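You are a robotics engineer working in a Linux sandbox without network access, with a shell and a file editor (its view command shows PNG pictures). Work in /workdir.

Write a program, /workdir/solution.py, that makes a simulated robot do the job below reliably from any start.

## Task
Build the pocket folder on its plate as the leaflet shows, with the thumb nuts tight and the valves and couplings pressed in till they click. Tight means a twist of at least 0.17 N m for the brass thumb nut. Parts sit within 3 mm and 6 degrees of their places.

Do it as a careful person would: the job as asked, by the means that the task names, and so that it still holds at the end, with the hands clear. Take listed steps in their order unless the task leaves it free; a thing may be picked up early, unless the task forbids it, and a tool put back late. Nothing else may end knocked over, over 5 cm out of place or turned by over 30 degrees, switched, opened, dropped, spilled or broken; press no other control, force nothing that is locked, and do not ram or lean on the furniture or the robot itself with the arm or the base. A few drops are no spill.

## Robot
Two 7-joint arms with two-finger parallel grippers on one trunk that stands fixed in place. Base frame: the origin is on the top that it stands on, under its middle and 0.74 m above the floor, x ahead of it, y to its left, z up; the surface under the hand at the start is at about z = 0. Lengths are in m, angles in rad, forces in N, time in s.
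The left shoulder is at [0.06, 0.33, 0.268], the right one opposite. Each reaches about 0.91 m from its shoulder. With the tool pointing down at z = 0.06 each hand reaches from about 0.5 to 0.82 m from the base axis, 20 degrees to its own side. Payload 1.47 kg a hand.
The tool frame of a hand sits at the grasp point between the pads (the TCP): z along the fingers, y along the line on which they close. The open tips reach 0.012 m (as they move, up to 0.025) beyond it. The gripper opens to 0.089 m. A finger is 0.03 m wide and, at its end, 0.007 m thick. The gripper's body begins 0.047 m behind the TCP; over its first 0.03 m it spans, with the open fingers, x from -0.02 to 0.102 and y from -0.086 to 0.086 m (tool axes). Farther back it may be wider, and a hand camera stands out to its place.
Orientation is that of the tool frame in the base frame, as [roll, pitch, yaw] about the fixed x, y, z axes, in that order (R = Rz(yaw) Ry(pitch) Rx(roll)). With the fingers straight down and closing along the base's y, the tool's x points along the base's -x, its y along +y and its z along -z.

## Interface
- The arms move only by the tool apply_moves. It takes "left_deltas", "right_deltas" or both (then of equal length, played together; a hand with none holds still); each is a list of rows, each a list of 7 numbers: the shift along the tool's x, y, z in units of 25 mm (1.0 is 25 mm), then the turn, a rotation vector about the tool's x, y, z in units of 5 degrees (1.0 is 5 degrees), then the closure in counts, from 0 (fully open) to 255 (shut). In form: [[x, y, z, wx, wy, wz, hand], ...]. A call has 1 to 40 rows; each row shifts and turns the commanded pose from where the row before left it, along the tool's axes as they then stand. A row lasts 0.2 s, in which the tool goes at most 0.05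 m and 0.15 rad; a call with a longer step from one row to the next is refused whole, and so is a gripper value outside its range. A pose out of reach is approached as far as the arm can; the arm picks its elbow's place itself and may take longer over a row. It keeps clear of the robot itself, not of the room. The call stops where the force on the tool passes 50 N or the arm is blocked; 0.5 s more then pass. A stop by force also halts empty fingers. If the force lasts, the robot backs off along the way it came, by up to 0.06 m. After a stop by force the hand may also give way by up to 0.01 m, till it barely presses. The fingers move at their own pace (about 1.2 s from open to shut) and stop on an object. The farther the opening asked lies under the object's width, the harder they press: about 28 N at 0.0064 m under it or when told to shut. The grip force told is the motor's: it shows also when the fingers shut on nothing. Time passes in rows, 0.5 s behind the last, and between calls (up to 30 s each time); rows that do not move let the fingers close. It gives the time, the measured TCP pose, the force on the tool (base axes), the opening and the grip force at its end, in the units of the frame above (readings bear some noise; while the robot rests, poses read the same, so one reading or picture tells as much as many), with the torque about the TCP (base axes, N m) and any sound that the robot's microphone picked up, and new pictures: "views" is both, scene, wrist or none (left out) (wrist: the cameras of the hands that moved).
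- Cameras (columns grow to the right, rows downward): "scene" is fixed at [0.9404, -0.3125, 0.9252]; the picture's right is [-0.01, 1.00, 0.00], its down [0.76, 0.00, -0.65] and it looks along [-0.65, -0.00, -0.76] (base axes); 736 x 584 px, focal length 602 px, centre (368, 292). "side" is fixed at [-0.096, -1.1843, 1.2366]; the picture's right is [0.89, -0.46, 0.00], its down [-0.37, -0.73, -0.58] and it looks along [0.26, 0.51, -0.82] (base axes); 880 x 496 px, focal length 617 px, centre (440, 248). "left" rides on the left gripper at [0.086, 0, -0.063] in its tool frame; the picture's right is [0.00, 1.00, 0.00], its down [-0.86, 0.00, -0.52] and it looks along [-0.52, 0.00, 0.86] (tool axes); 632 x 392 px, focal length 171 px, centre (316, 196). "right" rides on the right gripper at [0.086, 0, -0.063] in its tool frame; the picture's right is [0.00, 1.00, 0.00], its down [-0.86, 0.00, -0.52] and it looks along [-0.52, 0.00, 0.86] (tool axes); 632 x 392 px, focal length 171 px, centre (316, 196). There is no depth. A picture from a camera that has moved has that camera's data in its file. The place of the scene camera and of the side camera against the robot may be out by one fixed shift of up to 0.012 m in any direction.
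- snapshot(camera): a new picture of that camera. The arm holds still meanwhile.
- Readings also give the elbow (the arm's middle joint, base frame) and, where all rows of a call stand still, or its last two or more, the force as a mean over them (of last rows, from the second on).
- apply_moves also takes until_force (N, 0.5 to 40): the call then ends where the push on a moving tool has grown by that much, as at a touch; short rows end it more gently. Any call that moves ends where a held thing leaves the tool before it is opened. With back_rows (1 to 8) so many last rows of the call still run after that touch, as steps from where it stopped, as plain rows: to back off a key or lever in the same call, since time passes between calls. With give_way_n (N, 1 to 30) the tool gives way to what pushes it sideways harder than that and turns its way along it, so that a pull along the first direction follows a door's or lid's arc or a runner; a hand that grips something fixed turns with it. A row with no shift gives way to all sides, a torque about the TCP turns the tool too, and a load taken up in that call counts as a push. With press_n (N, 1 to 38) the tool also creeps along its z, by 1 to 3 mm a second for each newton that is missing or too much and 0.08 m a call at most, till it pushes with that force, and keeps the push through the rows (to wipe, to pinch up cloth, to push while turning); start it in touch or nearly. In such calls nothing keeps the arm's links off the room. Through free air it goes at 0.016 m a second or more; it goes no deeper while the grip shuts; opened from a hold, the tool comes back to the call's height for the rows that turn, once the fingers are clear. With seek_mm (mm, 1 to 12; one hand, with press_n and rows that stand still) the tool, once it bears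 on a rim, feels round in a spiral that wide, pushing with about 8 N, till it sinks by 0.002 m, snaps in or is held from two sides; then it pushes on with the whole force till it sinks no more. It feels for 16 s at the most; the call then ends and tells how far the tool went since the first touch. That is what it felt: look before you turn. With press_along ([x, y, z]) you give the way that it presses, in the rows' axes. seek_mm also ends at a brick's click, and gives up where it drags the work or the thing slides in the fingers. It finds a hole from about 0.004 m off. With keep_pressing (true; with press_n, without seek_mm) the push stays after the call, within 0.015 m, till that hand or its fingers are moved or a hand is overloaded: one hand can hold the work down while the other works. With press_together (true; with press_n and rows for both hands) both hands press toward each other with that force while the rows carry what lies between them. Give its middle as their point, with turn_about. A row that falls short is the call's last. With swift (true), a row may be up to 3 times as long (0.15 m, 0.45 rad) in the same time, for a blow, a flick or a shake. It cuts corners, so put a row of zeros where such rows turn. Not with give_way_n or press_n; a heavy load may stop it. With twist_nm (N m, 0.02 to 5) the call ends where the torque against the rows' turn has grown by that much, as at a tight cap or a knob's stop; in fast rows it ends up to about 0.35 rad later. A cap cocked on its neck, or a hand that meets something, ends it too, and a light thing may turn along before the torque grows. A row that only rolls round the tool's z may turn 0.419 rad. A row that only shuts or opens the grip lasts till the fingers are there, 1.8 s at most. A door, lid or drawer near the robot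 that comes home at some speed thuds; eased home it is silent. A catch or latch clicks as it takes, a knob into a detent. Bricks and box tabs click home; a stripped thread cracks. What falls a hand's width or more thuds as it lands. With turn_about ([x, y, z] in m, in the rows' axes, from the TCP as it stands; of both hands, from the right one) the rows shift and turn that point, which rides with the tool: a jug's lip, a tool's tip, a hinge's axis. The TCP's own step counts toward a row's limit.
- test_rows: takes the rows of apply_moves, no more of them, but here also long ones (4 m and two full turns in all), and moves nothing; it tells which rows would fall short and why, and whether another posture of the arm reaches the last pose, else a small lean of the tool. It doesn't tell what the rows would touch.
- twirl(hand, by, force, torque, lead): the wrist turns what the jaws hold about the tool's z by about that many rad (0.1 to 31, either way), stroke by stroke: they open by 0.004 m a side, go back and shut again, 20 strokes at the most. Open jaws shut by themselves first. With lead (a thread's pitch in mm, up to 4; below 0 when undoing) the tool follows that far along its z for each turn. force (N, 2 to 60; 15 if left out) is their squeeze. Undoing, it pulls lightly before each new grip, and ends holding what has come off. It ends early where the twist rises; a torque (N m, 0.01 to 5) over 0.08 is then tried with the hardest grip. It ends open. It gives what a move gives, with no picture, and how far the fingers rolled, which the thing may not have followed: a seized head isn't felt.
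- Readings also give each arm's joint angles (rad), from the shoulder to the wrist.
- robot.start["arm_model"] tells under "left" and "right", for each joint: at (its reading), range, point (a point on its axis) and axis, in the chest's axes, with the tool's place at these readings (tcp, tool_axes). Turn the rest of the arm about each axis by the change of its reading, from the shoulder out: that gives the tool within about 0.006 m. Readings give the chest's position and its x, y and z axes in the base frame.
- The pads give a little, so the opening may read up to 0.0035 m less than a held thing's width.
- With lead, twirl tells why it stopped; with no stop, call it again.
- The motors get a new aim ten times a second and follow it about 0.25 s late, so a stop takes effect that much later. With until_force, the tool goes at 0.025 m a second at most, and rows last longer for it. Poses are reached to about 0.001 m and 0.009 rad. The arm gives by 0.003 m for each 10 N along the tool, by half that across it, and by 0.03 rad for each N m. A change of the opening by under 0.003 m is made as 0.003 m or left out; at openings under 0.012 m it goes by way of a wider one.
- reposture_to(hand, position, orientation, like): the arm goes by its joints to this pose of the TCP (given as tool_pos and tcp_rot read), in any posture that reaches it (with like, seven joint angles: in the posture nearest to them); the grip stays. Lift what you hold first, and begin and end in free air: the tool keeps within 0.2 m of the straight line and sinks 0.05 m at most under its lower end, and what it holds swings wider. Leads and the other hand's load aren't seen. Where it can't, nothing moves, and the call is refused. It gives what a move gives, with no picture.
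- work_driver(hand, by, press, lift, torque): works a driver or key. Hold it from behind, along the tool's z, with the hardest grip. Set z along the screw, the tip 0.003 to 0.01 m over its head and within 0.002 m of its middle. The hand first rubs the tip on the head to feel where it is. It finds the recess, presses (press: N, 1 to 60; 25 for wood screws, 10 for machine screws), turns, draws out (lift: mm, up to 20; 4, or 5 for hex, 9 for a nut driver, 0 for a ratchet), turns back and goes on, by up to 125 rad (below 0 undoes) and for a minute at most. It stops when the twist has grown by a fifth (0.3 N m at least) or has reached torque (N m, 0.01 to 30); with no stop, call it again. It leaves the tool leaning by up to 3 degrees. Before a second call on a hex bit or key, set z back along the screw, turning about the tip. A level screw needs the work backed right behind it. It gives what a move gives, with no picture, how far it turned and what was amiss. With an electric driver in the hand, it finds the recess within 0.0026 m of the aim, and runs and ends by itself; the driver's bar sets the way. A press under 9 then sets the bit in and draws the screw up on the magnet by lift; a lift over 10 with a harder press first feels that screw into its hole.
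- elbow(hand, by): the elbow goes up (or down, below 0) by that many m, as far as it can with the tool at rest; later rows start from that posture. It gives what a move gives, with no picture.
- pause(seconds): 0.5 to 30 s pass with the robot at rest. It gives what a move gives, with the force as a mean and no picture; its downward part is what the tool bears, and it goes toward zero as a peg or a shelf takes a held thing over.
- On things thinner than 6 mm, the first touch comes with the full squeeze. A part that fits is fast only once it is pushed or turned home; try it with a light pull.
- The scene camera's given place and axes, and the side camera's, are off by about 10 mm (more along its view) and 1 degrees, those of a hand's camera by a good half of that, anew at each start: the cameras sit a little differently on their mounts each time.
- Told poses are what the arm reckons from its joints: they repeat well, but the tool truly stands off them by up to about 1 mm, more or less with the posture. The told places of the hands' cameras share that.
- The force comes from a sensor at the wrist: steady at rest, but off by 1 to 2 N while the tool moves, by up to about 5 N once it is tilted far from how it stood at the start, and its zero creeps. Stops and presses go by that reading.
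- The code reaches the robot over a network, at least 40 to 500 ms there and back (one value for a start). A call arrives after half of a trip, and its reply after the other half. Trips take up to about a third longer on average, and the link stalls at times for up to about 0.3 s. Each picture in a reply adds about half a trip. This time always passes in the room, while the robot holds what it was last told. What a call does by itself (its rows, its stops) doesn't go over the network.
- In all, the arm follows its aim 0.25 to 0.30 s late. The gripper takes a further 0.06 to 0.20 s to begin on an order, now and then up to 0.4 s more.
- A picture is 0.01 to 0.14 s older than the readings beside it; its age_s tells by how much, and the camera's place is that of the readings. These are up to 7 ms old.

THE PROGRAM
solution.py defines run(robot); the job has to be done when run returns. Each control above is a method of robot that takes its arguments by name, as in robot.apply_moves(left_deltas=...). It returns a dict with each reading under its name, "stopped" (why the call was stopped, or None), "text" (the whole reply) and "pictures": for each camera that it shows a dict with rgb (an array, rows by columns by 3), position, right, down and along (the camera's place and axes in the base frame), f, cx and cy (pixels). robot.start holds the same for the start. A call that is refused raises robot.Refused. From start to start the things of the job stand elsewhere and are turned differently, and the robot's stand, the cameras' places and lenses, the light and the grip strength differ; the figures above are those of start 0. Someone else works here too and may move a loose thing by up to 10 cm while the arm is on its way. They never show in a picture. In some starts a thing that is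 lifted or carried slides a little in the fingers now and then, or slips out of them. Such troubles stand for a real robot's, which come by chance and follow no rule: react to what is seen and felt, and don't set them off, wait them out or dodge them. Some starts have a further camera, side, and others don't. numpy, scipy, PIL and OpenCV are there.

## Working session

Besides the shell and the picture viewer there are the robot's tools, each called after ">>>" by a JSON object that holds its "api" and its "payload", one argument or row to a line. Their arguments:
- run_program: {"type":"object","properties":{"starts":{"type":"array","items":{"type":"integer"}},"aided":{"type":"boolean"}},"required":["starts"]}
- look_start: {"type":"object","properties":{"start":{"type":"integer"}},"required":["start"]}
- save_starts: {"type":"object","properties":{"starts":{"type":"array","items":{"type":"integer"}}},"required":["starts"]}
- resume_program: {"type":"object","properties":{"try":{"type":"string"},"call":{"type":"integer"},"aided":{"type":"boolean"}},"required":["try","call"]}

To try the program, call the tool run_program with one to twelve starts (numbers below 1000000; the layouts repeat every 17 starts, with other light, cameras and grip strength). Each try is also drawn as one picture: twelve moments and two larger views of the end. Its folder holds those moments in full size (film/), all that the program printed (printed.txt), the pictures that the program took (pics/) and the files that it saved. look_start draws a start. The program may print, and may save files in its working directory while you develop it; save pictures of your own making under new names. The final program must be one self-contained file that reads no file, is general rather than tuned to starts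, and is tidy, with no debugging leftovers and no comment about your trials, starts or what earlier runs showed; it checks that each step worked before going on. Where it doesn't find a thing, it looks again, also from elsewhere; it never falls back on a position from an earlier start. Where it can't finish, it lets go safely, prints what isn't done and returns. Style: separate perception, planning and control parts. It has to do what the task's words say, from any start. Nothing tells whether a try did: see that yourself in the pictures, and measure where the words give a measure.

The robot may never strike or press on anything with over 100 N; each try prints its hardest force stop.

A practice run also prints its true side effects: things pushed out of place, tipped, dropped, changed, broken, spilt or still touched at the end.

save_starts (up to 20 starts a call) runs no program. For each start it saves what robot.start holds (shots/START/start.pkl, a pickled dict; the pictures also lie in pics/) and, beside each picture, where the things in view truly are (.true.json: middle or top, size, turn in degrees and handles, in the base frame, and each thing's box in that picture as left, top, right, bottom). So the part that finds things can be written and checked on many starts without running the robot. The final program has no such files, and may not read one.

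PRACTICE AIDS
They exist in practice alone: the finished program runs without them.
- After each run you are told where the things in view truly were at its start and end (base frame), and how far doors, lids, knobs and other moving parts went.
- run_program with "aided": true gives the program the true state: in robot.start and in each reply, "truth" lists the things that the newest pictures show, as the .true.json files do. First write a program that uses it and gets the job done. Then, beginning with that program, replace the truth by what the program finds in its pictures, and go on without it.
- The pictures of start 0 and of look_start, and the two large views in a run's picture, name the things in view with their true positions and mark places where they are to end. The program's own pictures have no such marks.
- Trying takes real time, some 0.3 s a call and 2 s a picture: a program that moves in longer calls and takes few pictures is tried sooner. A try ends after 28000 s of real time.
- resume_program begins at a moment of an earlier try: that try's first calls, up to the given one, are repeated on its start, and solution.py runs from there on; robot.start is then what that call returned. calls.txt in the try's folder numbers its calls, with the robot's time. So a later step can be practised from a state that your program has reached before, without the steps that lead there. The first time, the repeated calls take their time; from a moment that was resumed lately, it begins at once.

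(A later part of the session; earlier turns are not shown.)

>>> {"api": "run_program", "payload": {
  "starts": [170,171,172,173,174,175,176,177,178,179]
}}

```text
start 170: the program ran to its end; ended at 3562 s after 1514 calls; force stops 0; side effects: none; picture: runs/048_start170/film.png
truly, at the start (base frame, m): pocket template middle [0.391, 0.017, 0.013], turned 21.0 degrees; long folding bar middle [0.064, -0.148, 0.014], turned -103.0 degrees; air cylinder middle [0.233, -0.559, 0.015], turned -174.0 degrees; short folding bar middle [0.255, 0.103, 0.014], turned -95.0 degrees; air cylinder middle [0.117, -0.537, 0.015], turned -94.0 degrees; short folding bar middle [0.119, 0.012, 0.014], turned 76.0 degrees; air cylinder middle [0.337, -0.756, 0.015], turned -90.0 degrees; long folding bar middle [0.225, -0.017, 0.014], turned 122.0 degrees; air cylinder middle [0.123, -0.838, 0.015], turned 15.0 degrees; air manifold middle [0.428, 0.191, 0.011], turned 0.0 degrees; brass thumb nut middle [0.113, -0.406, 0.007], turned 101.0 degrees; throttle valve middle [0.524, -0.49, 0.007], turned 128.0 degrees; brass thumb nut middle [0.418, -0.721, 0.007], turned 70.0 degrees; throttle valve middle [0.132, -0.627, 0.007], turned -134.0 degrees; brass thumb nut middle [0.31, -0.632, 0.007], turned 118.0 degrees; throttle valve middle [0.152, -0.763, 0.007], turned -122.0 degrees
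truly, at the end (base frame, m): pocket template middle [0.344, -0.3, 0.027], turned -90.0 degrees; long folding bar middle [0.357, -0.219, 0.028], turned 3.0 degrees; air cylinder middle [0.233, -0.559, 0.015], turned -174.0 degrees; short folding bar middle [0.274, -0.261, 0.028], turned 63.0 degrees; air cylinder middle [0.117, -0.537, 0.015], turned -94.0 degrees; short folding bar middle [0.274, -0.34, 0.032], turned 117.0 degrees; air cylinder middle [0.337, -0.756, 0.015], turned -90.0 degrees; long folding bar middle [0.294, -0.304, 0.031], turned -2.0 degrees; air cylinder middle [0.123, -0.838, 0.015], turned 15.0 degrees; air manifold middle [0.45, -0.301, 0.025], turned -90.0 degrees; brass thumb nut middle [0.113, -0.406, 0.007], turned 101.0 degrees; throttle valve middle [0.524, -0.49, 0.007], turned 128.0 degrees; brass thumb nut middle [0.418, -0.721, 0.007], turned 70.0 degrees; throttle valve middle [0.132, -0.627, 0.007], turned -134.0 degrees; brass thumb nut middle [0.31, -0.632, 0.007], turned 118.0 degrees; throttle valve middle [0.152, -0.763, 0.007], turned -122.0 degrees
[269] template: it doesn't show in its place
[1325] STOP b3 no long bar was found that can be taken
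[1426] manifold: the left hand met something on its way
[1512] fitted 5, clock 3562 cpu 830 real 3781 views 321

start 171: the program ran to its end; ended at 882 s after 464 calls; force stops 0; side effects: none; picture: runs/048_start171/film.png
truly, at the start (base frame, m): pocket template middle [0.371, -0.018, 0.013], turned 40.0 degrees; long folding bar middle [0.197, -0.022, 0.014], turned 137.0 degrees; air cylinder middle [0.183, -0.839, 0.015], turned 16.0 degrees; short folding bar middle [0.165, 0.079, 0.014], turned -20.0 degrees; air cylinder middle [0.353, -0.802, 0.015], turned 101.0 degrees; short folding bar middle [0.109, -0.221, 0.014], turned -40.0 degrees; air cylinder middle [0.143, -0.464, 0.015], turned 81.0 degrees; long folding bar middle [0.441, 0.239, 0.014], turned -95.0 degrees; air cylinder middle [0.539, -0.723, 0.015], turned 77.0 degrees; air manifold middle [0.319, 0.148, 0.011], turned 39.0 degrees; brass thumb nut middle [0.518, -0.478, 0.007], turned 23.0 degrees; throttle valve middle [0.145, -0.616, 0.007], turned -56.0 degrees; brass thumb nut middle [0.233, -0.53, 0.007], turned -47.0 degrees; throttle valve middle [0.328, -0.588, 0.007], turned 69.0 degrees; brass thumb nut middle [0.215, -0.638, 0.007], turned 49.0 degrees; throttle valve middle [0.548, -0.609, 0.007], turned -46.0 degrees
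truly, at the end (base frame, m): pocket template middle [0.344, -0.3, 0.027], turned -90.0 degrees; long folding bar middle [0.358, -0.218, 0.028], turned 3.0 degrees; air cylinder middle [0.183, -0.839, 0.015], turned 16.0 degrees; short folding bar middle [0.274, -0.262, 0.028], turned 63.0 degrees; air cylinder middle [0.353, -0.802, 0.015], turned 101.0 degrees; short folding bar middle [0.274, -0.339, 0.028], turned 116.0 degrees; air cylinder middle [0.143, -0.464, 0.015], turned 81.0 degrees; long folding bar middle [0.359, -0.381, 0.028], turned 177.0 degrees; air cylinder middle [0.539, -0.723, 0.015], turned 77.0 degrees; air manifold middle [0.449, -0.3, 0.025], turned -90.0 degrees; brass thumb nut middle [0.518, -0.478, 0.007], turned 23.0 degrees; throttle valve middle [0.145, -0.616, 0.007], turned -56.0 degrees; brass thumb nut middle [0.233, -0.53, 0.007], turned -47.0 degrees; throttle valve middle [0.328, -0.588, 0.007], turned 69.0 degrees; brass thumb nut middle [0.215, -0.638, 0.007], turned 49.0 degrees; throttle valve middle [0.548, -0.609, 0.007], turned -46.0 degrees
[152] long bar: the long bar slipped out of the fingers
[464] fitted 6, clock 882 cpu 152 real 991 views 83

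start 172: the program ran to its end; ended at 3256 s after 1482 calls; force stops 0; side effects: none; picture: runs/048_start172/film.png
truly, at the start (base frame, m): pocket template middle [0.642, 0.349, 0.013], turned -8.0 degrees; long folding bar middle [0.487, 0.434, 0.014], turned -86.0 degrees; air cylinder middle [0.179, 0.319, 0.015], turned 140.0 degrees; short folding bar middle [0.585, 0.479, 0.014], turned -152.0 degrees; air cylinder middle [0.154, 0.078, 0.015], turned 43.0 degrees; short folding bar middle [0.239, 0.469, 0.014], turned 40.0 degrees; air cylinder middle [-0.169, 0.029, 0.015], turned -132.0 degrees; long folding bar middle [0.316, 0.587, 0.014], turned -119.0 degrees; air cylinder middle [0.002, 0.167, 0.015], turned -125.0 degrees; air manifold middle [0.524, 0.614, 0.011], turned -38.0 degrees; brass thumb nut middle [0.051, -0.067, 0.007], turned -167.0 degrees; throttle valve middle [0.147, -0.002, 0.007], turned -68.0 degrees; brass thumb nut middle [0.117, -0.034, 0.007], turned -145.0 degrees; throttle valve middle [-0.037, -0.105, 0.007], turned -128.0 degrees; brass thumb nut middle [0.098, 0.251, 0.007], turned -43.0 degrees; throttle valve middle [0.207, 0.006, 0.007], turned -25.0 degrees
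truly, at the end (base frame, m): pocket template middle [0.384, 0.182, 0.027], turned -135.0 degrees; long folding bar middle [0.337, 0.113, 0.028], turned 132.0 degrees; air cylinder middle [0.179, 0.319, 0.015], turned 140.0 degrees; short folding bar middle [0.361, 0.258, 0.028], turned 19.0 degrees; air cylinder middle [0.12, 0.115, 0.015], turned 43.0 degrees; short folding bar middle [0.307, 0.203, 0.028], turned 72.0 degrees; air cylinder middle [-0.169, 0.029, 0.015], turned -132.0 degrees; long folding bar middle [0.451, 0.229, 0.028], turned -42.0 degrees; air cylinder middle [0.002, 0.167, 0.015], turned -125.0 degrees; air manifold middle [0.459, 0.106, 0.025], turned -135.0 degrees; brass thumb nut middle [0.051, -0.067, 0.007], turned -167.0 degrees; throttle valve middle [0.147, -0.002, 0.007], turned -68.0 degrees; brass thumb nut middle [0.117, -0.034, 0.007], turned -145.0 degrees; throttle valve middle [-0.037, -0.105, 0.007], turned -128.0 degrees; brass thumb nut middle [0.098, 0.251, 0.007], turned -43.0 degrees; throttle valve middle [0.207, 0.006, 0.007], turned -25.0 degrees
[606] long bar: the left hand met something on its way
[855] long bar: the fingers shut to 30.0 mm, not 22.0 mm
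[1459] fitted 6, clock 3256 cpu 870 real 3630 views 290

start 173: the program ran to its end; ended at 1692 s after 791 calls; force stops 0; side effects: none; picture: runs/048_start173/film.png
truly, at the start (base frame, m): pocket template middle [0.564, 0.542, 0.013], turned 70.0 degrees; long folding bar middle [0.029, 0.591, 0.014], turned -89.0 degrees; air cylinder middle [0.207, -0.118, 0.015], turned -65.0 degrees; short folding bar middle [0.225, 0.597, 0.014], turned -107.0 degrees; air cylinder middle [0.253, -0.289, 0.015], turned -13.0 degrees; short folding bar middle [0.003, 0.432, 0.014], turned -132.0 degrees; air cylinder middle [0.403, -0.308, 0.015], turned 141.0 degrees; long folding bar middle [0.384, 0.512, 0.014], turned -20.0 degrees; air cylinder middle [0.568, -0.088, 0.015], turned 95.0 degrees; air manifold middle [0.328, 0.692, 0.011], turned -161.0 degrees; throttle valve middle [0.354, -0.213, 0.007], turned -57.0 degrees; brass thumb nut middle [0.183, -0.041, 0.007], turned -113.0 degrees; throttle valve middle [0.439, -0.015, 0.007], turned -6.0 degrees; brass thumb nut middle [0.086, 0.028, 0.007], turned 16.0 degrees; throttle valve middle [0.297, -0.204, 0.007], turned 145.0 degrees; brass thumb nut middle [0.286, -0.038, 0.007], turned 108.0 degrees
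truly, at the end (base frame, m): pocket template middle [0.344, 0.199, 0.027], turned -90.0 degrees; long folding bar middle [0.359, 0.119, 0.028], turned 177.0 degrees; air cylinder middle [0.207, -0.118, 0.015], turned -65.0 degrees; short folding bar middle [0.274, 0.237, 0.028], turned 64.0 degrees; air cylinder middle [0.253, -0.289, 0.015], turned -13.0 degrees; short folding bar middle [0.273, 0.162, 0.028], turned 116.0 degrees; air cylinder middle [0.403, -0.308, 0.015], turned 141.0 degrees; long folding bar middle [0.359, 0.281, 0.028], turned 3.0 degrees; air cylinder middle [0.568, -0.088, 0.015], turned 95.0 degrees; air manifold middle [0.449, 0.199, 0.025], turned -90.0 degrees; brass thumb nut middle [0.196, -0.236, 0.007], turned 167.0 degrees; throttle valve middle [0.354, -0.213, 0.007], turned -57.0 degrees; brass thumb nut middle [0.183, -0.041, 0.007], turned -113.0 degrees; throttle valve middle [0.439, -0.015, 0.007], turned -6.0 degrees; brass thumb nut middle [0.086, 0.028, 0.007], turned 16.0 degrees; throttle valve middle [0.297, -0.204, 0.007], turned 145.0 degrees
[230] no view: the right arm found no way
[269] template: the left hand met something on its way
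[276] template: it lies otherwise than it seemed
[287] template: the left hand met something on its way
[537] no view: the left arm found no way
[537] no view: the left arm found no way
[624] no view: the left arm found no way
[624] no view: the left arm found no way
[624] no view: the left arm found no way
[624] no view: the left arm found no way
[624] no view: the left arm found no way
[624] no view: the left arm found no way
[783] fitted 6, clock 1692 cpu 1023 real 2765 views 171

start 174: the program ran to its end; ended at 971 s after 459 calls; force stops 0; side effects: none; picture: runs/048_start174/film.png
truly, at the start (base frame, m): pocket template middle [0.447, 0.594, 0.013], turned -159.0 degrees; long folding bar middle [0.094, 0.476, 0.014], turned -98.0 degrees; air cylinder middle [0.215, -0.061, 0.015], turned 91.0 degrees; short folding bar middle [0.099, 0.652, 0.014], turned -27.0 degrees; air cylinder middle [0.501, 0.212, 0.015], turned -94.0 degrees; short folding bar middle [0.311, 0.802, 0.014], turned -173.0 degrees; air cylinder middle [0.278, 0.089, 0.015], turned 120.0 degrees; long folding bar middle [0.213, 0.71, 0.014], turned -95.0 degrees; air cylinder middle [0.474, -0.178, 0.015], turned -170.0 degrees; air manifold middle [0.472, 0.791, 0.011], turned -99.0 degrees; brass thumb nut middle [0.088, -0.115, 0.007], turned 16.0 degrees; throttle valve middle [0.609, 0.031, 0.007], turned -74.0 degrees; brass thumb nut middle [0.131, 0.166, 0.007], turned -114.0 degrees; throttle valve middle [0.518, 0.159, 0.007], turned -167.0 degrees; brass thumb nut middle [0.176, -0.229, 0.007], turned 152.0 degrees; throttle valve middle [0.155, 0.024, 0.007], turned -110.0 degrees
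truly, at the end (base frame, m): pocket template middle [0.344, 0.301, 0.027], turned -90.0 degrees; long folding bar middle [0.357, 0.219, 0.028], turned 177.0 degrees; air cylinder middle [0.215, -0.061, 0.015], turned 91.0 degrees; short folding bar middle [0.274, 0.338, 0.028], turned 63.0 degrees; air cylinder middle [0.501, 0.212, 0.015], turned -94.0 degrees; short folding bar middle [0.274, 0.263, 0.028], turned 117.0 degrees; air cylinder middle [0.278, 0.089, 0.015], turned 120.0 degrees; long folding bar middle [0.359, 0.381, 0.028], turned 3.0 degrees; air cylinder middle [0.474, -0.178, 0.015], turned -170.0 degrees; air manifold middle [0.449, 0.299, 0.025], turned -90.0 degrees; brass thumb nut middle [0.088, -0.115, 0.007], turned 16.0 degrees; throttle valve middle [0.609, 0.031, 0.007], turned -74.0 degrees; brass thumb nut middle [0.131, 0.166, 0.007], turned -114.0 degrees; throttle valve middle [0.518, 0.159, 0.007], turned -167.0 degrees; brass thumb nut middle [0.176, -0.229, 0.007], turned 152.0 degrees; throttle valve middle [0.155, 0.024, 0.007], turned -110.0 degrees
[458] fitted 6, clock 971 cpu 162 real 1124 views 85

start 175: the program ran to its end; ended at 1649 s after 790 calls; force stops 0; side effects: pf bar2 was dropped, not set down; pf manifold was dropped, not set down; pf bar0 was dropped, not set down; pf bar1 was dropped, not set down; picture: runs/048_start175/film.png
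truly, at the start (base frame, m): pocket template middle [0.439, 0.036, 0.013], turned 27.0 degrees; long folding bar middle [0.091, -0.041, 0.014], turned 102.0 degrees; air cylinder middle [0.133, -0.67, 0.015], turned 22.0 degrees; short folding bar middle [0.264, 0.02, 0.014], turned 105.0 degrees; air cylinder middle [0.322, -0.57, 0.015], turned -120.0 degrees; short folding bar middle [0.102, 0.078, 0.014], turned -23.0 degrees; air cylinder middle [0.323, -0.716, 0.015], turned 162.0 degrees; long folding bar middle [0.267, 0.095, 0.014], turned 172.0 degrees; air cylinder middle [0.228, -0.85, 0.015], turned 92.0 degrees; air manifold middle [0.376, 0.204, 0.011], turned -178.0 degrees; brass thumb nut middle [0.086, -0.418, 0.007], turned -32.0 degrees; throttle valve middle [0.526, -0.586, 0.007], turned 172.0 degrees; brass thumb nut middle [0.119, -0.54, 0.007], turned -118.0 degrees; throttle valve middle [0.246, -0.781, 0.007], turned 165.0 degrees; brass thumb nut middle [0.15, -0.468, 0.007], turned -161.0 degrees; throttle valve middle [0.411, -0.505, 0.007], turned -117.0 degrees
truly, at the end (base frame, m): pocket template middle [0.344, -0.301, 0.027], turned -89.0 degrees; long folding bar middle [0.359, -0.381, 0.028], turned 177.0 degrees; air cylinder middle [0.133, -0.67, 0.015], turned 22.0 degrees; short folding bar middle [0.273, -0.262, 0.028], turned 63.0 degrees; air cylinder middle [0.322, -0.57, 0.015], turned -120.0 degrees; short folding bar middle [0.274, -0.339, 0.028], turned 117.0 degrees; air cylinder middle [0.269, -0.644, 0.015], turned 168.0 degrees; long folding bar middle [0.359, -0.219, 0.028], turned 4.0 degrees; air cylinder middle [0.228, -0.85, 0.015], turned 92.0 degrees; air manifold middle [0.448, -0.3, 0.025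], turned -90.0 degrees; brass thumb nut middle [0.086, -0.418, 0.007], turned -32.0 degrees; throttle valve middle [0.526, -0.586, 0.007], turned 172.0 degrees; brass thumb nut middle [0.119, -0.54, 0.007], turned -118.0 degrees; throttle valve middle [0.246, -0.781, 0.007], turned 165.0 degrees; brass thumb nut middle [0.15, -0.468, 0.007], turned -161.0 degrees; throttle valve middle [0.411, -0.505, 0.007], turned -117.0 degrees
[788] fitted 6, clock 1649 cpu 328 real 1847 views 148

start 176: the program ran to its end; ended at 6050 s after 2453 calls; force stops 0; side effects: none; picture: runs/048_start176/film.png
truly, at the start (base frame, m): pocket template middle [0.359, 0.603, 0.013], turned 155.0 degrees; long folding bar middle [0.096, 0.576, 0.014], turned -76.0 degrees; air cylinder middle [0.308, 0.025, 0.015], turned -128.0 degrees; short folding bar middle [0.206, 0.592, 0.014], turned 160.0 degrees; air cylinder middle [0.04, -0.157, 0.015], turned 66.0 degrees; short folding bar middle [0.125, 0.781, 0.014], turned 0.0 degrees; air cylinder middle [0.29, -0.204, 0.015], turned -69.0 degrees; long folding bar middle [0.181, 0.685, 0.014], turned 157.0 degrees; air cylinder middle [0.544, -0.181, 0.015], turned -122.0 degrees; air manifold middle [0.315, 0.819, 0.011], turned -147.0 degrees; brass thumb nut middle [0.24, -0.105, 0.007], turned 140.0 degrees; throttle valve middle [0.52, 0.274, 0.007], turned -171.0 degrees; brass thumb nut middle [0.124, 0.015, 0.007], turned -6.0 degrees; throttle valve middle [0.57, -0.017, 0.007], turned 153.0 degrees; brass thumb nut middle [0.346, -0.084, 0.007], turned -76.0 degrees; throttle valve middle [0.511, 0.035, 0.007], turned -27.0 degrees
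truly, at the end (base frame, m): 
[103] template: it doesn't lie where it was seen
[363] long bar: it doesn't lie where it was seen
[566] long bar: the fingers shut to 30.1 mm, not 28.0 mm
[587] long bar: the fingers shut to 30.1 mm, not 28.0 mm
[606] long bar: the fingers shut to 30.1 mm, not 28.0 mm
[623] long bar: the left hand met something on its way
[639] long bar: the left hand met something on its way
[659] long bar: the fingers shut to 30.1 mm, not 28.0 mm
[690] long bar: the fingers shut to 30.1 mm, not 28.0 mm
[709] long bar: the fingers shut to 30.1 mm, not 28.0 mm
[728] long bar: the fingers shut to 15.2 mm, not 22.0 mm
[773] long bar: the fingers shut to 30.1 mm, not 28.0 mm
[792] long bar: the fingers shut to 30.1 mm, not 28.0 mm
[812] long bar: the fingers shut to 30.1 mm, not 28.0 mm
[1124] long bar: the fingers shut to 15.5 mm, not 22.0 mm
[1311] long bar: the fingers shut to 14.3 mm, not 22.0 mm
[2440] STOP m no manifold was found that can be taken
[2441] fitted 5, clock 6050 cpu 1820 real 6472 views 635

start 177: the program ran to its end; ended at 1034 s after 482 calls; force stops 0; side effects: none; picture: runs/048_start177/film.png
truly, at the start (base frame, m): pocket template middle [0.432, 0.645, 0.013], turned -171.0 degrees; long folding bar middle [0.19, 0.769, 0.014], turned 160.0 degrees; air cylinder middle [0.29, -0.037, 0.015], turned 106.0 degrees; short folding bar middle [0.34, 0.808, 0.014], turned -31.0 degrees; air cylinder middle [0.153, -0.207, 0.015], turned -100.0 degrees; short folding bar middle [0.292, 0.705, 0.014], turned 147.0 degrees; air cylinder middle [0.332, -0.106, 0.015], turned -102.0 degrees; long folding bar middle [0.103, 0.537, 0.014], turned -66.0 degrees; air cylinder middle [0.434, -0.142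, 0.015], turned 172.0 degrees; air manifold middle [0.29, 0.589, 0.011], turned 93.0 degrees; brass thumb nut middle [0.136, 0.182, 0.007], turned -65.0 degrees; throttle valve middle [0.075, 0.072, 0.007], turned 96.0 degrees; brass thumb nut middle [0.207, -0.149, 0.007], turned 56.0 degrees; throttle valve middle [0.314, 0.051, 0.007], turned 142.0 degrees; brass thumb nut middle [0.145, -0.093, 0.007], turned 89.0 degrees; throttle valve middle [0.045, 0.2, 0.007], turned 176.0 degrees
truly, at the end (base frame, m): pocket template middle [0.345, 0.301, 0.027], turned -90.0 degrees; long folding bar middle [0.358, 0.381, 0.028], turned 3.0 degrees; air cylinder middle [0.29, -0.037, 0.015], turned 106.0 degrees; short folding bar middle [0.273, 0.262, 0.028], turned 117.0 degrees; air cylinder middle [0.153, -0.207, 0.015], turned -100.0 degrees; short folding bar middle [0.273, 0.338, 0.028], turned 64.0 degrees; air cylinder middle [0.332, -0.106, 0.015], turned -102.0 degrees; long folding bar middle [0.358, 0.219, 0.028], turned 177.0 degrees; air cylinder middle [0.434, -0.142, 0.015], turned 172.0 degrees; air manifold middle [0.449, 0.299, 0.025], turned -90.0 degrees; brass thumb nut middle [0.136, 0.182, 0.007], turned -65.0 degrees; throttle valve middle [0.075, 0.072, 0.007], turned 96.0 degrees; brass thumb nut middle [0.207, -0.149, 0.007], turned 56.0 degrees; throttle valve middle [0.314, 0.051, 0.007], turned 142.0 degrees; brass thumb nut middle [0.145, -0.093, 0.007], turned 89.0 degrees; throttle valve middle [0.045, 0.2, 0.007], turned 176.0 degrees
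[187] short bar: the left hand met something on its way
[478] fitted 6, clock 1034 cpu 184 real 1192 views 101

start 178: the program ran to its end; ended at 1184 s after 641 calls; force stops 0; side effects: none; picture: runs/048_start178/film.png
truly, at the start (base frame, m): pocket template middle [0.471, 0.521, 0.013], turned -178.0 degrees; long folding bar middle [0.267, 0.514, 0.014], turned 0.0 degrees; air cylinder middle [0.074, 0.118, 0.015], turned 114.0 degrees; short folding bar middle [0.068, 0.46, 0.014], turned -89.0 degrees; air cylinder middle [0.257, -0.164, 0.015], turned -139.0 degrees; short folding bar middle [0.068, 0.538, 0.014], turned -70.0 degrees; air cylinder middle [0.308, -0.063, 0.015], turned -179.0 degrees; long folding bar middle [0.223, 0.599, 0.014], turned 137.0 degrees; air cylinder middle [0.512, -0.281, 0.015], turned 98.0 degrees; air manifold middle [0.423, 0.66, 0.011], turned -38.0 degrees; brass thumb nut middle [0.155, 0.292, 0.007], turned -157.0 degrees; throttle valve middle [0.374, -0.209, 0.007], turned 131.0 degrees; brass thumb nut middle [0.61, -0.128, 0.007], turned -31.0 degrees; throttle valve middle [0.099, -0.153, 0.007], turned 82.0 degrees; brass thumb nut middle [0.303, -0.252, 0.007], turned 173.0 degrees; throttle valve middle [0.504, 0.12, 0.007], turned -79.0 degrees
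truly, at the end (base frame, m): pocket template middle [0.343, 0.201, 0.027], turned -90.0 degrees; long folding bar middle [0.359, 0.119, 0.028], turned 176.0 degrees; air cylinder middle [0.074, 0.118, 0.015], turned 114.0 degrees; short folding bar middle [0.274, 0.161, 0.028], turned 117.0 degrees; air cylinder middle [0.257, -0.164, 0.015], turned -139.0 degrees; short folding bar middle [0.273, 0.238, 0.028], turned 64.0 degrees; air cylinder middle [0.308, -0.063, 0.015], turned -179.0 degrees; long folding bar middle [0.358, 0.281, 0.028], turned 3.0 degrees; air cylinder middle [0.512, -0.281, 0.015], turned 98.0 degrees; air manifold middle [0.45, 0.199, 0.025], turned -90.0 degrees; brass thumb nut middle [0.155, 0.292, 0.007], turned -157.0 degrees; throttle valve middle [0.374, -0.209, 0.007], turned 131.0 degrees; brass thumb nut middle [0.61, -0.128, 0.007], turned -31.0 degrees; throttle valve middle [0.099, -0.153, 0.007], turned 82.0 degrees; brass thumb nut middle [0.303, -0.252, 0.007], turned 173.0 degrees; throttle valve middle [0.504, 0.12, 0.007], turned -79.0 degrees
[165] long bar: the long bar slipped out of the fingers
[237] short bar: the short bar slipped out of the fingers
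[258] short bar: the short bar slipped out of the fingers
[299] short bar: the short bar slipped out of the fingers
[355] no view: the left arm found no way
[447] manifold: the manifold slipped out of the fingers
[556] fitted 6, clock 1184 cpu 204 real 1279 views 105

start 179: the program ran to its end; ended at 4548 s after 1784 calls; force stops 0; side effects: none; picture: runs/048_start179/film.png
truly, at the start (base frame, m): pocket template middle [0.386, 0.406, 0.013], turned -171.0 degrees; long folding bar middle [0.232, 0.389, 0.014], turned 68.0 degrees; air cylinder middle [0.118, 0.035, 0.015], turned 32.0 degrees; short folding bar middle [0.527, 0.566, 0.014], turned -76.0 degrees; air cylinder middle [0.32, -0.202, 0.015], turned -174.0 degrees; short folding bar middle [0.13, 0.231, 0.014], turned 124.0 degrees; air cylinder middle [0.095, -0.133, 0.015], turned 20.0 degrees; long folding bar middle [0.047, 0.515, 0.014], turned -24.0 degrees; air cylinder middle [0.346, -0.293, 0.015], turned 110.0 degrees; air manifold middle [0.333, 0.581, 0.011], turned -11.0 degrees; brass thumb nut middle [0.545, -0.087, 0.007], turned -18.0 degrees; throttle valve middle [0.26, -0.228, 0.007], turned 69.0 degrees; brass thumb nut middle [0.29, -0.391, 0.007], turned -87.0 degrees; throttle valve middle [0.365, -0.476, 0.007], turned -76.0 degrees; brass thumb nut middle [0.177, -0.126, 0.007], turned 94.0 degrees; throttle valve middle [0.512, -0.335, 0.007], turned -33.0 degrees
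truly, at the end (base frame, m): pocket template middle [0.344, 0.101, 0.027], turned -90.0 degrees; long folding bar middle [0.359, 0.019, 0.028], turned 177.0 degrees; air cylinder middle [0.118, 0.035, 0.015], turned 32.0 degrees; short folding bar middle [0.274, 0.139, 0.028], turned 63.0 degrees; air cylinder middle [0.32, -0.202, 0.015], turned -174.0 degrees; short folding bar middle [0.273, 0.062, 0.028], turned 116.0 degrees; air cylinder middle [0.095, -0.133, 0.015], turned 20.0 degrees; long folding bar middle [0.359, 0.181, 0.028], turned 3.0 degrees; air cylinder middle [0.346, -0.293, 0.015], turned 110.0 degrees; air manifold middle [0.545, 0.356, 0.011], turned -88.0 degrees; brass thumb nut middle [0.545, -0.087, 0.007], turned -18.0 degrees; throttle valve middle [0.26, -0.228, 0.007], turned 69.0 degrees; brass thumb nut middle [0.29, -0.391, 0.007], turned -87.0 degrees; throttle valve middle [0.365, -0.476, 0.007], turned -76.0 degrees; brass thumb nut middle [0.177, -0.126, 0.007], turned 94.0 degrees; throttle valve middle [0.512, -0.335, 0.007], turned -33.0 degrees
[981] manifold: it lies otherwise than it seemed
[1779] STOP m no manifold was found that can be taken
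[1781] fitted 5, clock 4548 cpu 1147 real 4667 views 421
```

```bash
cd /workdir; ls; ls runs | tail -3; cat solution.py; wc -l src/*.py; cat dev/sum.sh; cat dev/lg.sh
```

```text
bak
data
dev
pics
runs
shots
solution.py
src
start0
048_start177
048_start178
048_start179
exec(open('/workdir/dev/hooks.py').read())
exec(open('/workdir/dev/inject.py').read()); inject(0.5,0.1); inject_on_plate(dict(bar=0.35,manifold=0.7))
run=only('t','b0','b3','b1','b2','m')
   272 src/a_geometry.py
   370 src/b_models.py
   332 src/c1_views.py
   264 src/c2_things.py
   184 src/c2b_strays.py
   175 src/c3_scene.py
   116 src/d1_robot.py
   188 src/d2_paths.py
   499 src/d3_transfers.py
   209 src/e1_hand.py
   271 src/e2_rig.py
   375 src/f_fitter.py
    43 src/g_job.py
  3298 total
#!/bin/bash
# sum.sh run start from to [pattern]
awk -v a=${3:-0} -v b=${4:-99999} '$1 ~ /^[0-9]+$/ {c=$1} c>=a && c<=b && ($1=="#" || $1=="PRINT") {print c, $0}' runs/$(printf %03d $1)_start$2/log.txt | grep -E "${5:-PRINT|_plan|_examine|strays}" | sed -E 's/ +/ /g; s/# //; s/\[ /[/g; s/ \]/]/g; s/\b0\././g' | cut -c1-${W:-150}
#!/bin/bash
# lg.sh run start fromcall tocall ; T=1 keeps torques
awk -v a=${3:-0} -v b=${4:-99999} '$1 ~ /^[0-9]+$/ {c=$1} c>=a && c<=b' runs/$(printf %03d $1)_start$2/log.txt | sed -E -e 's/<fit<job//; s/<job<run//; s/; the commanded pose.*//; s/apply //; s/, /,/g; s/ \((left|right) hand\)//; s/the force on the tool changed by as much as was asked/touch/; s/<_install//; s/ +/ /g' | if [ -z "$T" ]; then sed -e 's/ T \[[^]]*\]//'; else cat; fi | cut -c1-${W:-170}
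```

```bash
cd /workdir; ls runs/048* ; cat src/b_models.py
```

```text
runs/048_start170:
calls.txt
film
film.png
log.pkl
log.txt
pics
printed.txt
solution.py
src_used

runs/048_start171:
calls.txt
film
film.png
log.pkl
log.txt
pics
printed.txt
solution.py
src_used

runs/048_start172:
calls.txt
film
film.png
log.pkl
log.txt
pics
printed.txt
solution.py
src_used

runs/048_start173:
calls.txt
film
film.png
log.pkl
log.txt
pics
printed.txt
solution.py
src_used

runs/048_start174:
calls.txt
film
film.png
log.pkl
log.txt
pics
printed.txt
solution.py
src_used

runs/048_start175:
calls.txt
film
film.png
log.pkl
log.txt
pics
printed.txt
solution.py
src_used

runs/048_start176:
calls.txt
film
film.png
log.pkl
log.txt
pics
printed.txt
solution.py
src_used

runs/048_start177:
calls.txt
film
film.png
log.pkl
log.txt
pics
printed.txt
solution.py
src_used

runs/048_start178:
calls.txt
film
film.png
log.pkl
log.txt
pics
printed.txt
solution.py
src_used

runs/048_start179:
calls.txt
film
film.png
log.pkl
log.txt
pics
printed.txt
solution.py
src_used


# =============================================================================
# Models
# =============================================================================

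FULL_OPENING = 88.8 * MM
PAD_HALF = 15 * MM
FINGER_BOXES, VISIBLE_BOXES = 4, 8


def pointing(yaw, tilt=0.0):
    """The tool with its camera toward the yaw; with no tilt the fingers point straight down."""
    return turn(Z, yaw) @ turn(X, np.pi) @ turn(Y, tilt)


def tip_reach(opening):
    """How far the fingertips reach beyond the TCP; they swing on 55 mm links."""
    return np.sqrt(55 ** 2 - (opening / MM / 2 - 8.95) ** 2) * MM - 30 * MM


@functools.lru_cache(maxsize=None)
def _gripper(opening_mm):
    half, tip = opening_mm / 2, tip_reach(opening_mm * MM) / MM
    shape = Shape()
    for side in (1, -1):
        shape.block(-15, 15, side * half, side * (half + 7), tip - 12, tip)
        shape.block(-15, 15, side * half, side * (half + 14), tip - 40, tip - 12)
    for side in (1, -1):
        shape.block(-18, 18, side * (half + 4), side * (half + 30), -47, tip - 34)
    wide = max(54, half + 45)
    shape.block(-28, 28, -wide, wide, -80, -45)
    shape.block(-41, 41, -52, 52, -175, -80)
    shape.block(-66, -35, -20, 20, -119, -71)
    shape.block(35, 100, -12, 12, -168, -88)
    shape.block(-18, 18, -18, 18, -18, 18, at=shift((93, 0, -75)) @ turn(Y, -31 * DEG))
    return shape.done()


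def gripper(opening):
    """The gripper in its tool frame: the finger boxes come first, the camera comes last."""
    return _gripper(round(opening / MM * 2) / 2)


# The plate's frame has x toward the leaflet and its origin on the table.
PLATE_TOP = 14
POCKET = mirrored([(88, 66), (-20, 60), (-50, 0)])
KNOB_X = 28.3
BAR_OFFSET, CYLINDER_SPAN = 21, 66


def _fold_frames():
    """For each folded edge of the pocket a frame at its middle, with y pointing outward."""
    frames = []
    for a, b in zip(POCKET, POCKET[1:]):
        frames.append(planar(*(a + b) / 2 * MM, heading(a - b), PLATE_TOP * MM))
    return frames


TEMPLATE_SEAT = planar(KNOB_X * MM, 0, 0, PLATE_TOP * MM)
BAR_SEATS = [fold @ shift((0, BAR_OFFSET * MM, 0)) for fold in _fold_frames()]
CYLINDER_SEATS = [seat @ planar(0, CYLINDER_SPAN * MM, -90 * DEG) for seat in BAR_SEATS]
BAR_HOLES = (32, 20, 20, 32)
MANIFOLD_SEAT = planar(124 * MM, 0, -90 * DEG, PLATE_TOP * MM)
NUT_SEAT = shift((0, 0, 30 * MM))
VALVE_SEAT = shift((33 * MM, 0, 30 * MM))
RED_SEAT, GREEN_SEAT = shift((-20 * MM, 0, 22 * MM)), shift((20 * MM, 0, 22 * MM))


UNDERSIDE = turn(X, np.pi)


def _plate():
    shape = Shape(4).prism(rectangle(-149, 149, -184, 184), 0, PLATE_TOP, rims=(0, 0))
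    shape.mark(mirrored([(88.2, 66.25), (-20.2, 60.2), (-50.35, 0)]), PLATE_TOP, 2, painted=True)
    pins = [((64, y), 3, 9) for y in (36, -36)] + [((124, 48), 3, 15), ((124, -48), 4.5, 15)]
    for seat, hole in zip(BAR_SEATS, BAR_HOLES):
        pins += [(carry(seat, (x * MM, 0, 0))[:2] / MM, 3, 9) for x in (hole, -hole)]
    pins += [(place_of(seat)[:2] / MM, 3, 41) for seat in CYLINDER_SEATS]
    for centre, radius, height in pins:
        shape.prism(circle(radius, centre, 8), PLATE_TOP, PLATE_TOP + height, weight=0)
    return shape.done()


def _template():
    shape = Shape(3).prism(POCKET - (KNOB_X, 0), 0, 2, rims=(0, 0))
    shape.lathe([(7, 2), (7, 10)], rims=(0, 0), weight=0.5)
    shape.lathe([(11, 10), (11, 23), (9.5, 24.5)], rims=(0, 0))
    for y in (36, -36):
        shape.mark(circle(3.6, (64 - KNOB_X, y), 12), 2, 0.5)
    return shape.done()


def _bar(half, hole):
    outline = np.array([(4 - half, -17), (half - 4, -17), (half, -8), (half, 11), (-half, 11),
                        (-half, -8)])
    shape = Shape().prism(outline, 0, 3, rims=(0, 0))
    shape.prism(rectangle(-11, 11, -11, 11), 3, 15, rims=(None, 0.3))
    shape.lathe([(2.9, 15), (2.9, 25.5), (2, 27)], corners=12, rims=(0, 0), weight=0.5)
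    for x in (hole, -hole):
        shape.mark(circle(3.6, (x, 0), 16), 3, 0.6).mark(circle(3.6, (x, 0), 16), 0, at=UNDERSIDE)
    return shape.done()


def _cylinder():
    shape = Shape().prism(rounded(-12.8, 42.9, -15, 15, 2), 0, 30, rims=(0, 0.2))
    shape.lathe([(2.5, 43), (2.5, 58)], corners=12, rims=(None, None), weight=0.4,
                at=shift((0, 0, 19.5)) @ turn(Y, 90 * DEG))
    shape.lathe([(8, 16.5), (8, 23.3)], (CYLINDER_SPAN, 0), rims=(0, 0.5), weight=0.6)
    shape.mark(circle(3.6, (CYLINDER_SPAN, 0), 16), 23.3, 0.6)
    shape.mark(circle(3.6, (CYLINDER_SPAN, 0), 16), -16.5, 0.6, at=UNDERSIDE)
    for hole in (circle(3.6, corners=16), circle(3.25, (33, 0), 16)):
        shape.mark(hole, 30).mark(hole, 0, at=UNDERSIDE)
    for side in (1, -1):
        shape.mark(rectangle(-2.5, 32.5, 7 * side, 22 * side), 15, 0.6, at=turn(X, side * 90 * DEG))
    return shape.mark(circle(5.75, (33, 0)), 30).done()


def _nut():
    shape = Shape(2).lathe([(7, 0), (7, 4)], rims=(0.5, 0.5))
    shape.lathe([(12.5, 4), (12.5, 14)], corners=32, rims=(0, 0.5))
    hole = circle(2.8, corners=16)
    return shape.mark(hole, 14).mark(hole, 0, at=UNDERSIDE).done()


def _valve():
    shape = Shape().lathe([(1.5, -11), (2.4, -9.5)], corners=12, rims=(0, None), weight=0.3)
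    shape.lathe([(2.4, -9.5), (2.4, 0)], corners=12, rims=(None, None))
    shape.lathe([(7, 0), (7, 15.7)], rims=(0.5, 0.5))
    return shape.lathe([(5.4, 15.7), (5.4, 24)], rims=(None, 0.3), weight=0.7).done()


def _coupling():
    shape = Shape(1.2).lathe([(8.7, 0), (8.7, 19.8)], corners=24, rims=(0.3, 0.3))
    profile = [(3, -12.2), (3.85, -11.2), (3.85, 0), (4.8, 19.8), (4.8, 25.2), (3.9, 26.3), (4.8, 28),
               (4, 32.4)]
    for i, rims in ((0, (0, None)), (1, (None, None)), (3, (None, 0.5)), (4, (None, 0.5)),
                    (5, (None, None)), (6, (None, 0))):
        shape.lathe(profile[i:i + 2], corners=16, rims=rims)
    return shape.done()


def _manifold():
    shape = Shape(2).prism(rounded(-62, 62, -15, 15, 3), 0, 22, rims=(0, 1), weight=0.6)
    for x, radius in ((-20, 4.4), (20, 4.4), (-48, 3.5), (48, 5)):
        hole = circle(radius, (x, 0), 16)
        shape.mark(hole, 22).mark(hole, 0, at=UNDERSIDE)
    return shape.mark(circle(12.45, (-20, 0), 32), 22).mark(circle(12.45, (20, 0), 32), 22).done()


def _rack():
    shape = Shape(3).prism(rounded(-76, 76, -39, 39, 3), 0, 16, rims=(0, 0.3))
    for x in (-54.8, -18.3, 18.3, 54.8):
        shape.mark(circle(4.1, (x, 19.8), 12), 16)
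    for x in (-25.4, 25.4):
        shape.mark(circle(5.1, (x, -18.8), 12), 16)
    return shape.done()


def _leaflet():
    """The leaflet on its stand: x points away from the plate, the origin is at its foot."""
    page = shift((0, 0, -2)) @ turn(Z, -90 * DEG) @ turn(X, 60 * DEG)
    shape = Shape(8).prism(rectangle(-209, 209, 10, 308), -3, 0, at=page, weight=0.4, rims=(None, 0))
    for picture in ([(-174.5, 261.5), (-105, 244.5), (-125, 205.5), (-195, 223)],
                    [(-131.2, 95.7), (-40.3, 73.8), (-66, 22.2), (-159.7, 44.7)],
                    rectangle(59, 142, 22, 89)):
        shape.mark(np.array(picture), 0, at=page)
    shape.block(5, 200, -205, 205, 0, 6).block(85, 200, -150, 150, 0, 135)
    return shape.done()


def _foot():
    """The flange on which an arm stands, with its plugs."""
    shape = Shape().block(-92, -40, -28, 28, 15, 56)
    for angle in range(0, 180, 30):
        shape.block(-63, 63, -17, 17, 0, 11, at=turn(Z, angle * DEG))
    return shape.done()


def _mast_foot():
    """The foot of the mast between the arms, with its motor and bracket."""
    shape = Shape().block(-32, 32, -32, 32, 40, 88).block(-110, 71, -24, 24, 88, 108)
    for angle in range(0, 180, 30):
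        shape.block(-47, 47, -12.5, 12.5, 0, 40, at=turn(Z, angle * DEG))
    return shape.done()


def _surroundings():
    """Where furniture may stand round the table, in the frame of the plate at its middle."""
    shape = Shape().block(520, 1500, -1500, 1500, -500, 1500)
    for side in (1, -1):
        shape.block(420, 1500, side * 560, side * 1500, -500, 1500)
        shape.block(-900, 1500, side * 780, side * 1500, -500, 220)
    return shape.done()


PLATE, LEAFLET, FOOT, MAST_FOOT = _plate(), _leaflet(), _foot(), _mast_foot()
SURROUNDINGS = _surroundings()


# Where the pads take a thing that lies as usual, in mm: the point between them, the axis along
# which they close, the width there, how far the hold reaches to either side, and how deep below
# the point the tips should go and may go.
Site = namedtuple("Site", "point axis width reach depth deepest cost", defaults=[0])

# Where the pads can take a thing however it lies, in mm: the axis along which they close, the
# width there, and two corners of the patch midway between the two faces that they meet.
Handle = namedtuple("Handle", "axis width low high")


class Kind:
    """What the things of one kind share.

    tones: the colours that give it away; they show at the core points (mm).
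    entry: how far above its seat it first meets a pin or a hole (mm).
    down: its direction that points down as it usually lies on the table.
    ends: other such directions, on which it can be stood on the way to being turned over.
    chance: the evidence that clutter may give for it.
    proof: the evidence that leaves no doubt when it is sought in any pose in close views.
    """

    def __init__(self, name, count, shape, tones, core, sites=(), handles=(), entry=0, down=-Z,
                 ends=(), is_round=False, chance=0.5):
        self.name, self.count, self.shape, self.tones = name, count, shape, tones
        self.core, self.sites, self.handles = np.array(core) * MM, sites, handles
        self.entry, self.down, self.ends = entry * MM, down, list(ends)
        self.is_round, self.chance, self.proof = is_round, chance, 0.18 + 0.8 * chance
        self.anchor = self.core.mean(0)
        self.centre = np.average(shape.boxes.poses[:, :3, 3], 0, shape.boxes.halves.prod(1))
        self.faces = [-Z, X, Z] if is_round else [-Z, X, Z, -X, Y, -Y]
        self.likely_faces = [face for face in self.faces if np.ptp(shape.corners @ face) < 32 * MM]

    def resting(self, down):
        """The pose in which it touches the table with a direction down and its anchor at the origin."""
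        pose = turn_onto(down, -Z)
        x, y, _ = carry(pose, self.anchor)
        return shift((-x, -y, -carry(pose, self.shape.corners)[:, 2].min())) @ pose

    def rests(self, down):
        """The poses in which it rests so; a round thing on its side may be spun anyhow."""
        spun = np.arange(0, 360, 30 if self.is_round and abs(down[2]) < 0.5 else 360) * DEG
        return [self.resting(down) @ turn(Z, angle) for angle in spun]

    def slants(self):
        """The directions that may point down when it leans on something."""
        if self.is_round:
            return [turn(Y, -angle)[:3, :3] @ -Z for angle in np.arange(0, 181, 22.5) * DEG]
        steps = itertools.product((0, 0.45, -0.45, 1, -1), repeat=3)
        return [unit(step) for step in steps if np.abs(step).max() == 1 and np.abs(step).min() < 1
                and np.abs(step).sum() < 2.1]


def _row(start, end):
    return np.linspace(start, end, 6)


def _ring(radius, x, z):
    return np.c_[circle(radius, (x, 0), 6), np.full(6, z)]


def _all_round(height, *sizes):
    return [Site((0, 0, height), (x, y, 0), *sizes) for x, y in circle(1, corners=12)[:6]]


def _diameters(width, bottom, top):
    return [Handle((x, y, 0), width, (0, 0, bottom), (0, 0, top)) for x, y in circle(1, corners=12)[:6]]


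def _bar_kind(name, half, hole):
    sites = [Site((0, 0, 10), Y, 22, 11, 5, 5.3), Site((0, 0, 10), X, 22, 11, 5, 5.3, 0.3)]
    handles = [Handle(X, 22, (0, -11, 3), (0, 11, 15)), Handle(Y, 22, (-11, 0, 3), (11, 0, 15)),
               Handle(Y, 28, (4 - half, -3, 0), (half - 4, -3, 3))]
    return Kind(name, 2, _bar(half, hole), ["dark"], _row((6 - half, -7, 5), (half - 6, -7, 5)),
                sites, handles, entry=9, ends=[Y])


class PlugKind(Kind):
    """A part that lies on its side and is pushed into its hole stem first.

    On the shoulder of its body stands a narrower neck.  Sizes are given in mm.
    """

    def __init__(self, name, count, shape, tone, radius, shoulder, neck, stem):
        least, most = shape.corners[:, 2].min() / MM, shape.corners[:, 2].max() / MM
        sites = [Site((0, 0, shoulder / 2), Y, 2 * radius, shoulder / 2, radius - 1.5, radius - 1.5),
                 Site((0, 0, (least + most) / 2), Z, most - least, 2, 5, 5, 3)]
        core = _row((-0.57 * radius, 0, 0.25 * shoulder), (-0.57 * radius, 0, 0.75 * shoulder))
        handles = _diameters(2 * radius, 0, shoulder) + _diameters(neck, shoulder + 1, shoulder + 8.2) \
            + _diameters(stem, least + 1.5, -1) \
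            + [Handle(Z, most - least, (-0.8, -0.8, (least + most) / 2), (0.8, 0.8, (least + most) / 2))]
        super().__init__(name, count, shape, [tone], core, sites, handles, -least, X, is_round=True,
                         chance=0.3)
        self.shoulder, self.neck = shoulder * MM, neck * MM


RACK = Kind("rack", 1, _rack(), ["wood"], _row((-60, 0, 16), (60, 0, 16)))
TEMPLATE = Kind("template", 1, _template(), ["dark"], _ring(5, 0, 19),
                _all_round(17, 22, 2, 8, 12), _diameters(22, 10, 23), entry=9)
LONG_BAR, SHORT_BAR = _bar_kind("long bar", 48, 32), _bar_kind("short bar", 28, 20)
CYLINDER = Kind("cylinder", 4, _cylinder(), ["blue"], _row((-7, 0, 22), (37, 0, 22)),
                [Site((17, 0, 20), Y, 30, 22, 9, 15)],
                [Handle(Y, 30, (-11, 0, 0), (41, 0, 30)), Handle(Z, 30, (-12, -14, 15), (42, 14, 15))]
                + [Handle(X, 55.7, (15.05, 7.5 * side, 16), (15.05, 13 * side, 30)) for side in (1, -1)],
                entry=41, ends=[-X])
NUT = Kind("thumb nut", 4, _nut(), ["brass", "light"], _ring(8, 0, 12),
           _all_round(9, 23.5, 2, 5.5, 7), _diameters(23.5, 4, 14) + [Handle(Z, 14, (-5, -5, 7), (5, 5, 7))],
           entry=11, ends=[X], is_round=True)
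VALVE = PlugKind("valve", 4, _valve(), "light", 7, 15.7, 10.8, 4.8)
MANIFOLD = Kind("manifold", 1, _manifold(), ["red"], _ring(8.5, -20, 22),
                [Site((0, 0, 13), Y, 30, 25, 7, 9)],
                [Handle(Y, 30, (-59, 0, 0), (59, 0, 22)), Handle(Z, 22, (-61, -14, 11), (61, 14, 11))],
                entry=15, ends=[X, -X])
COUPLINGS = [PlugKind(f"{tone} coupling", 1, _coupling(), tone, 8.7, 19.8, 9.4, 7.7)
             for tone in ("red", "green")]
RED_COUPLING, GREEN_COUPLING = COUPLINGS
PLUGS = [VALVE] + COUPLINGS
KINDS = [RACK, TEMPLATE, LONG_BAR, SHORT_BAR, CYLINDER, NUT, MANIFOLD] + PLUGS


class Body:
    """A shape at a pose."""

    def __init__(self, shape, pose):
        self.shape, self.pose = shape, pose

    @property
    def middle(self):
        return carry(self.pose, self.shape.middle)

    @property
    def boxes(self):
        return self.shape.boxes.at(self.pose)

    @property
    def floor(self):
        return carry(self.pose, self.shape.corners)[:, 2].min()

    @property
    def top(self):
        return carry(self.pose, self.shape.corners)[:, 2].max()

    def hides(self, eye, points, grown=0.0):
        back = inverse(self.pose)
        return self.shape.hides(carry(back, eye), carry(back, points), grown)


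class Thing(Body):
    """A part, with the evidence and pixel size of its best view and the support of all views."""

    def __init__(self, kind, pose, evidence=0.0, pixel=np.inf, support=0.0):
        super().__init__(kind.shape, pose)
        self.kind, self.evidence, self.pixel, self.support = kind, evidence, pixel, support
        self.inspected = pixel < 0.75 * MM

    @property
    def anchor(self):
        return carry(self.pose, self.kind.anchor)

    @property
    def down(self):
        return -self.pose[2, :3]

    @property
    def lean(self):
        """How far it is turned out of the way in which it usually lies."""
        return angle_between(self.down, self.kind.down)

    @property
    def lies_as_usual(self):
        return self.lean < 3 * DEG and self.floor < 3 * MM
```

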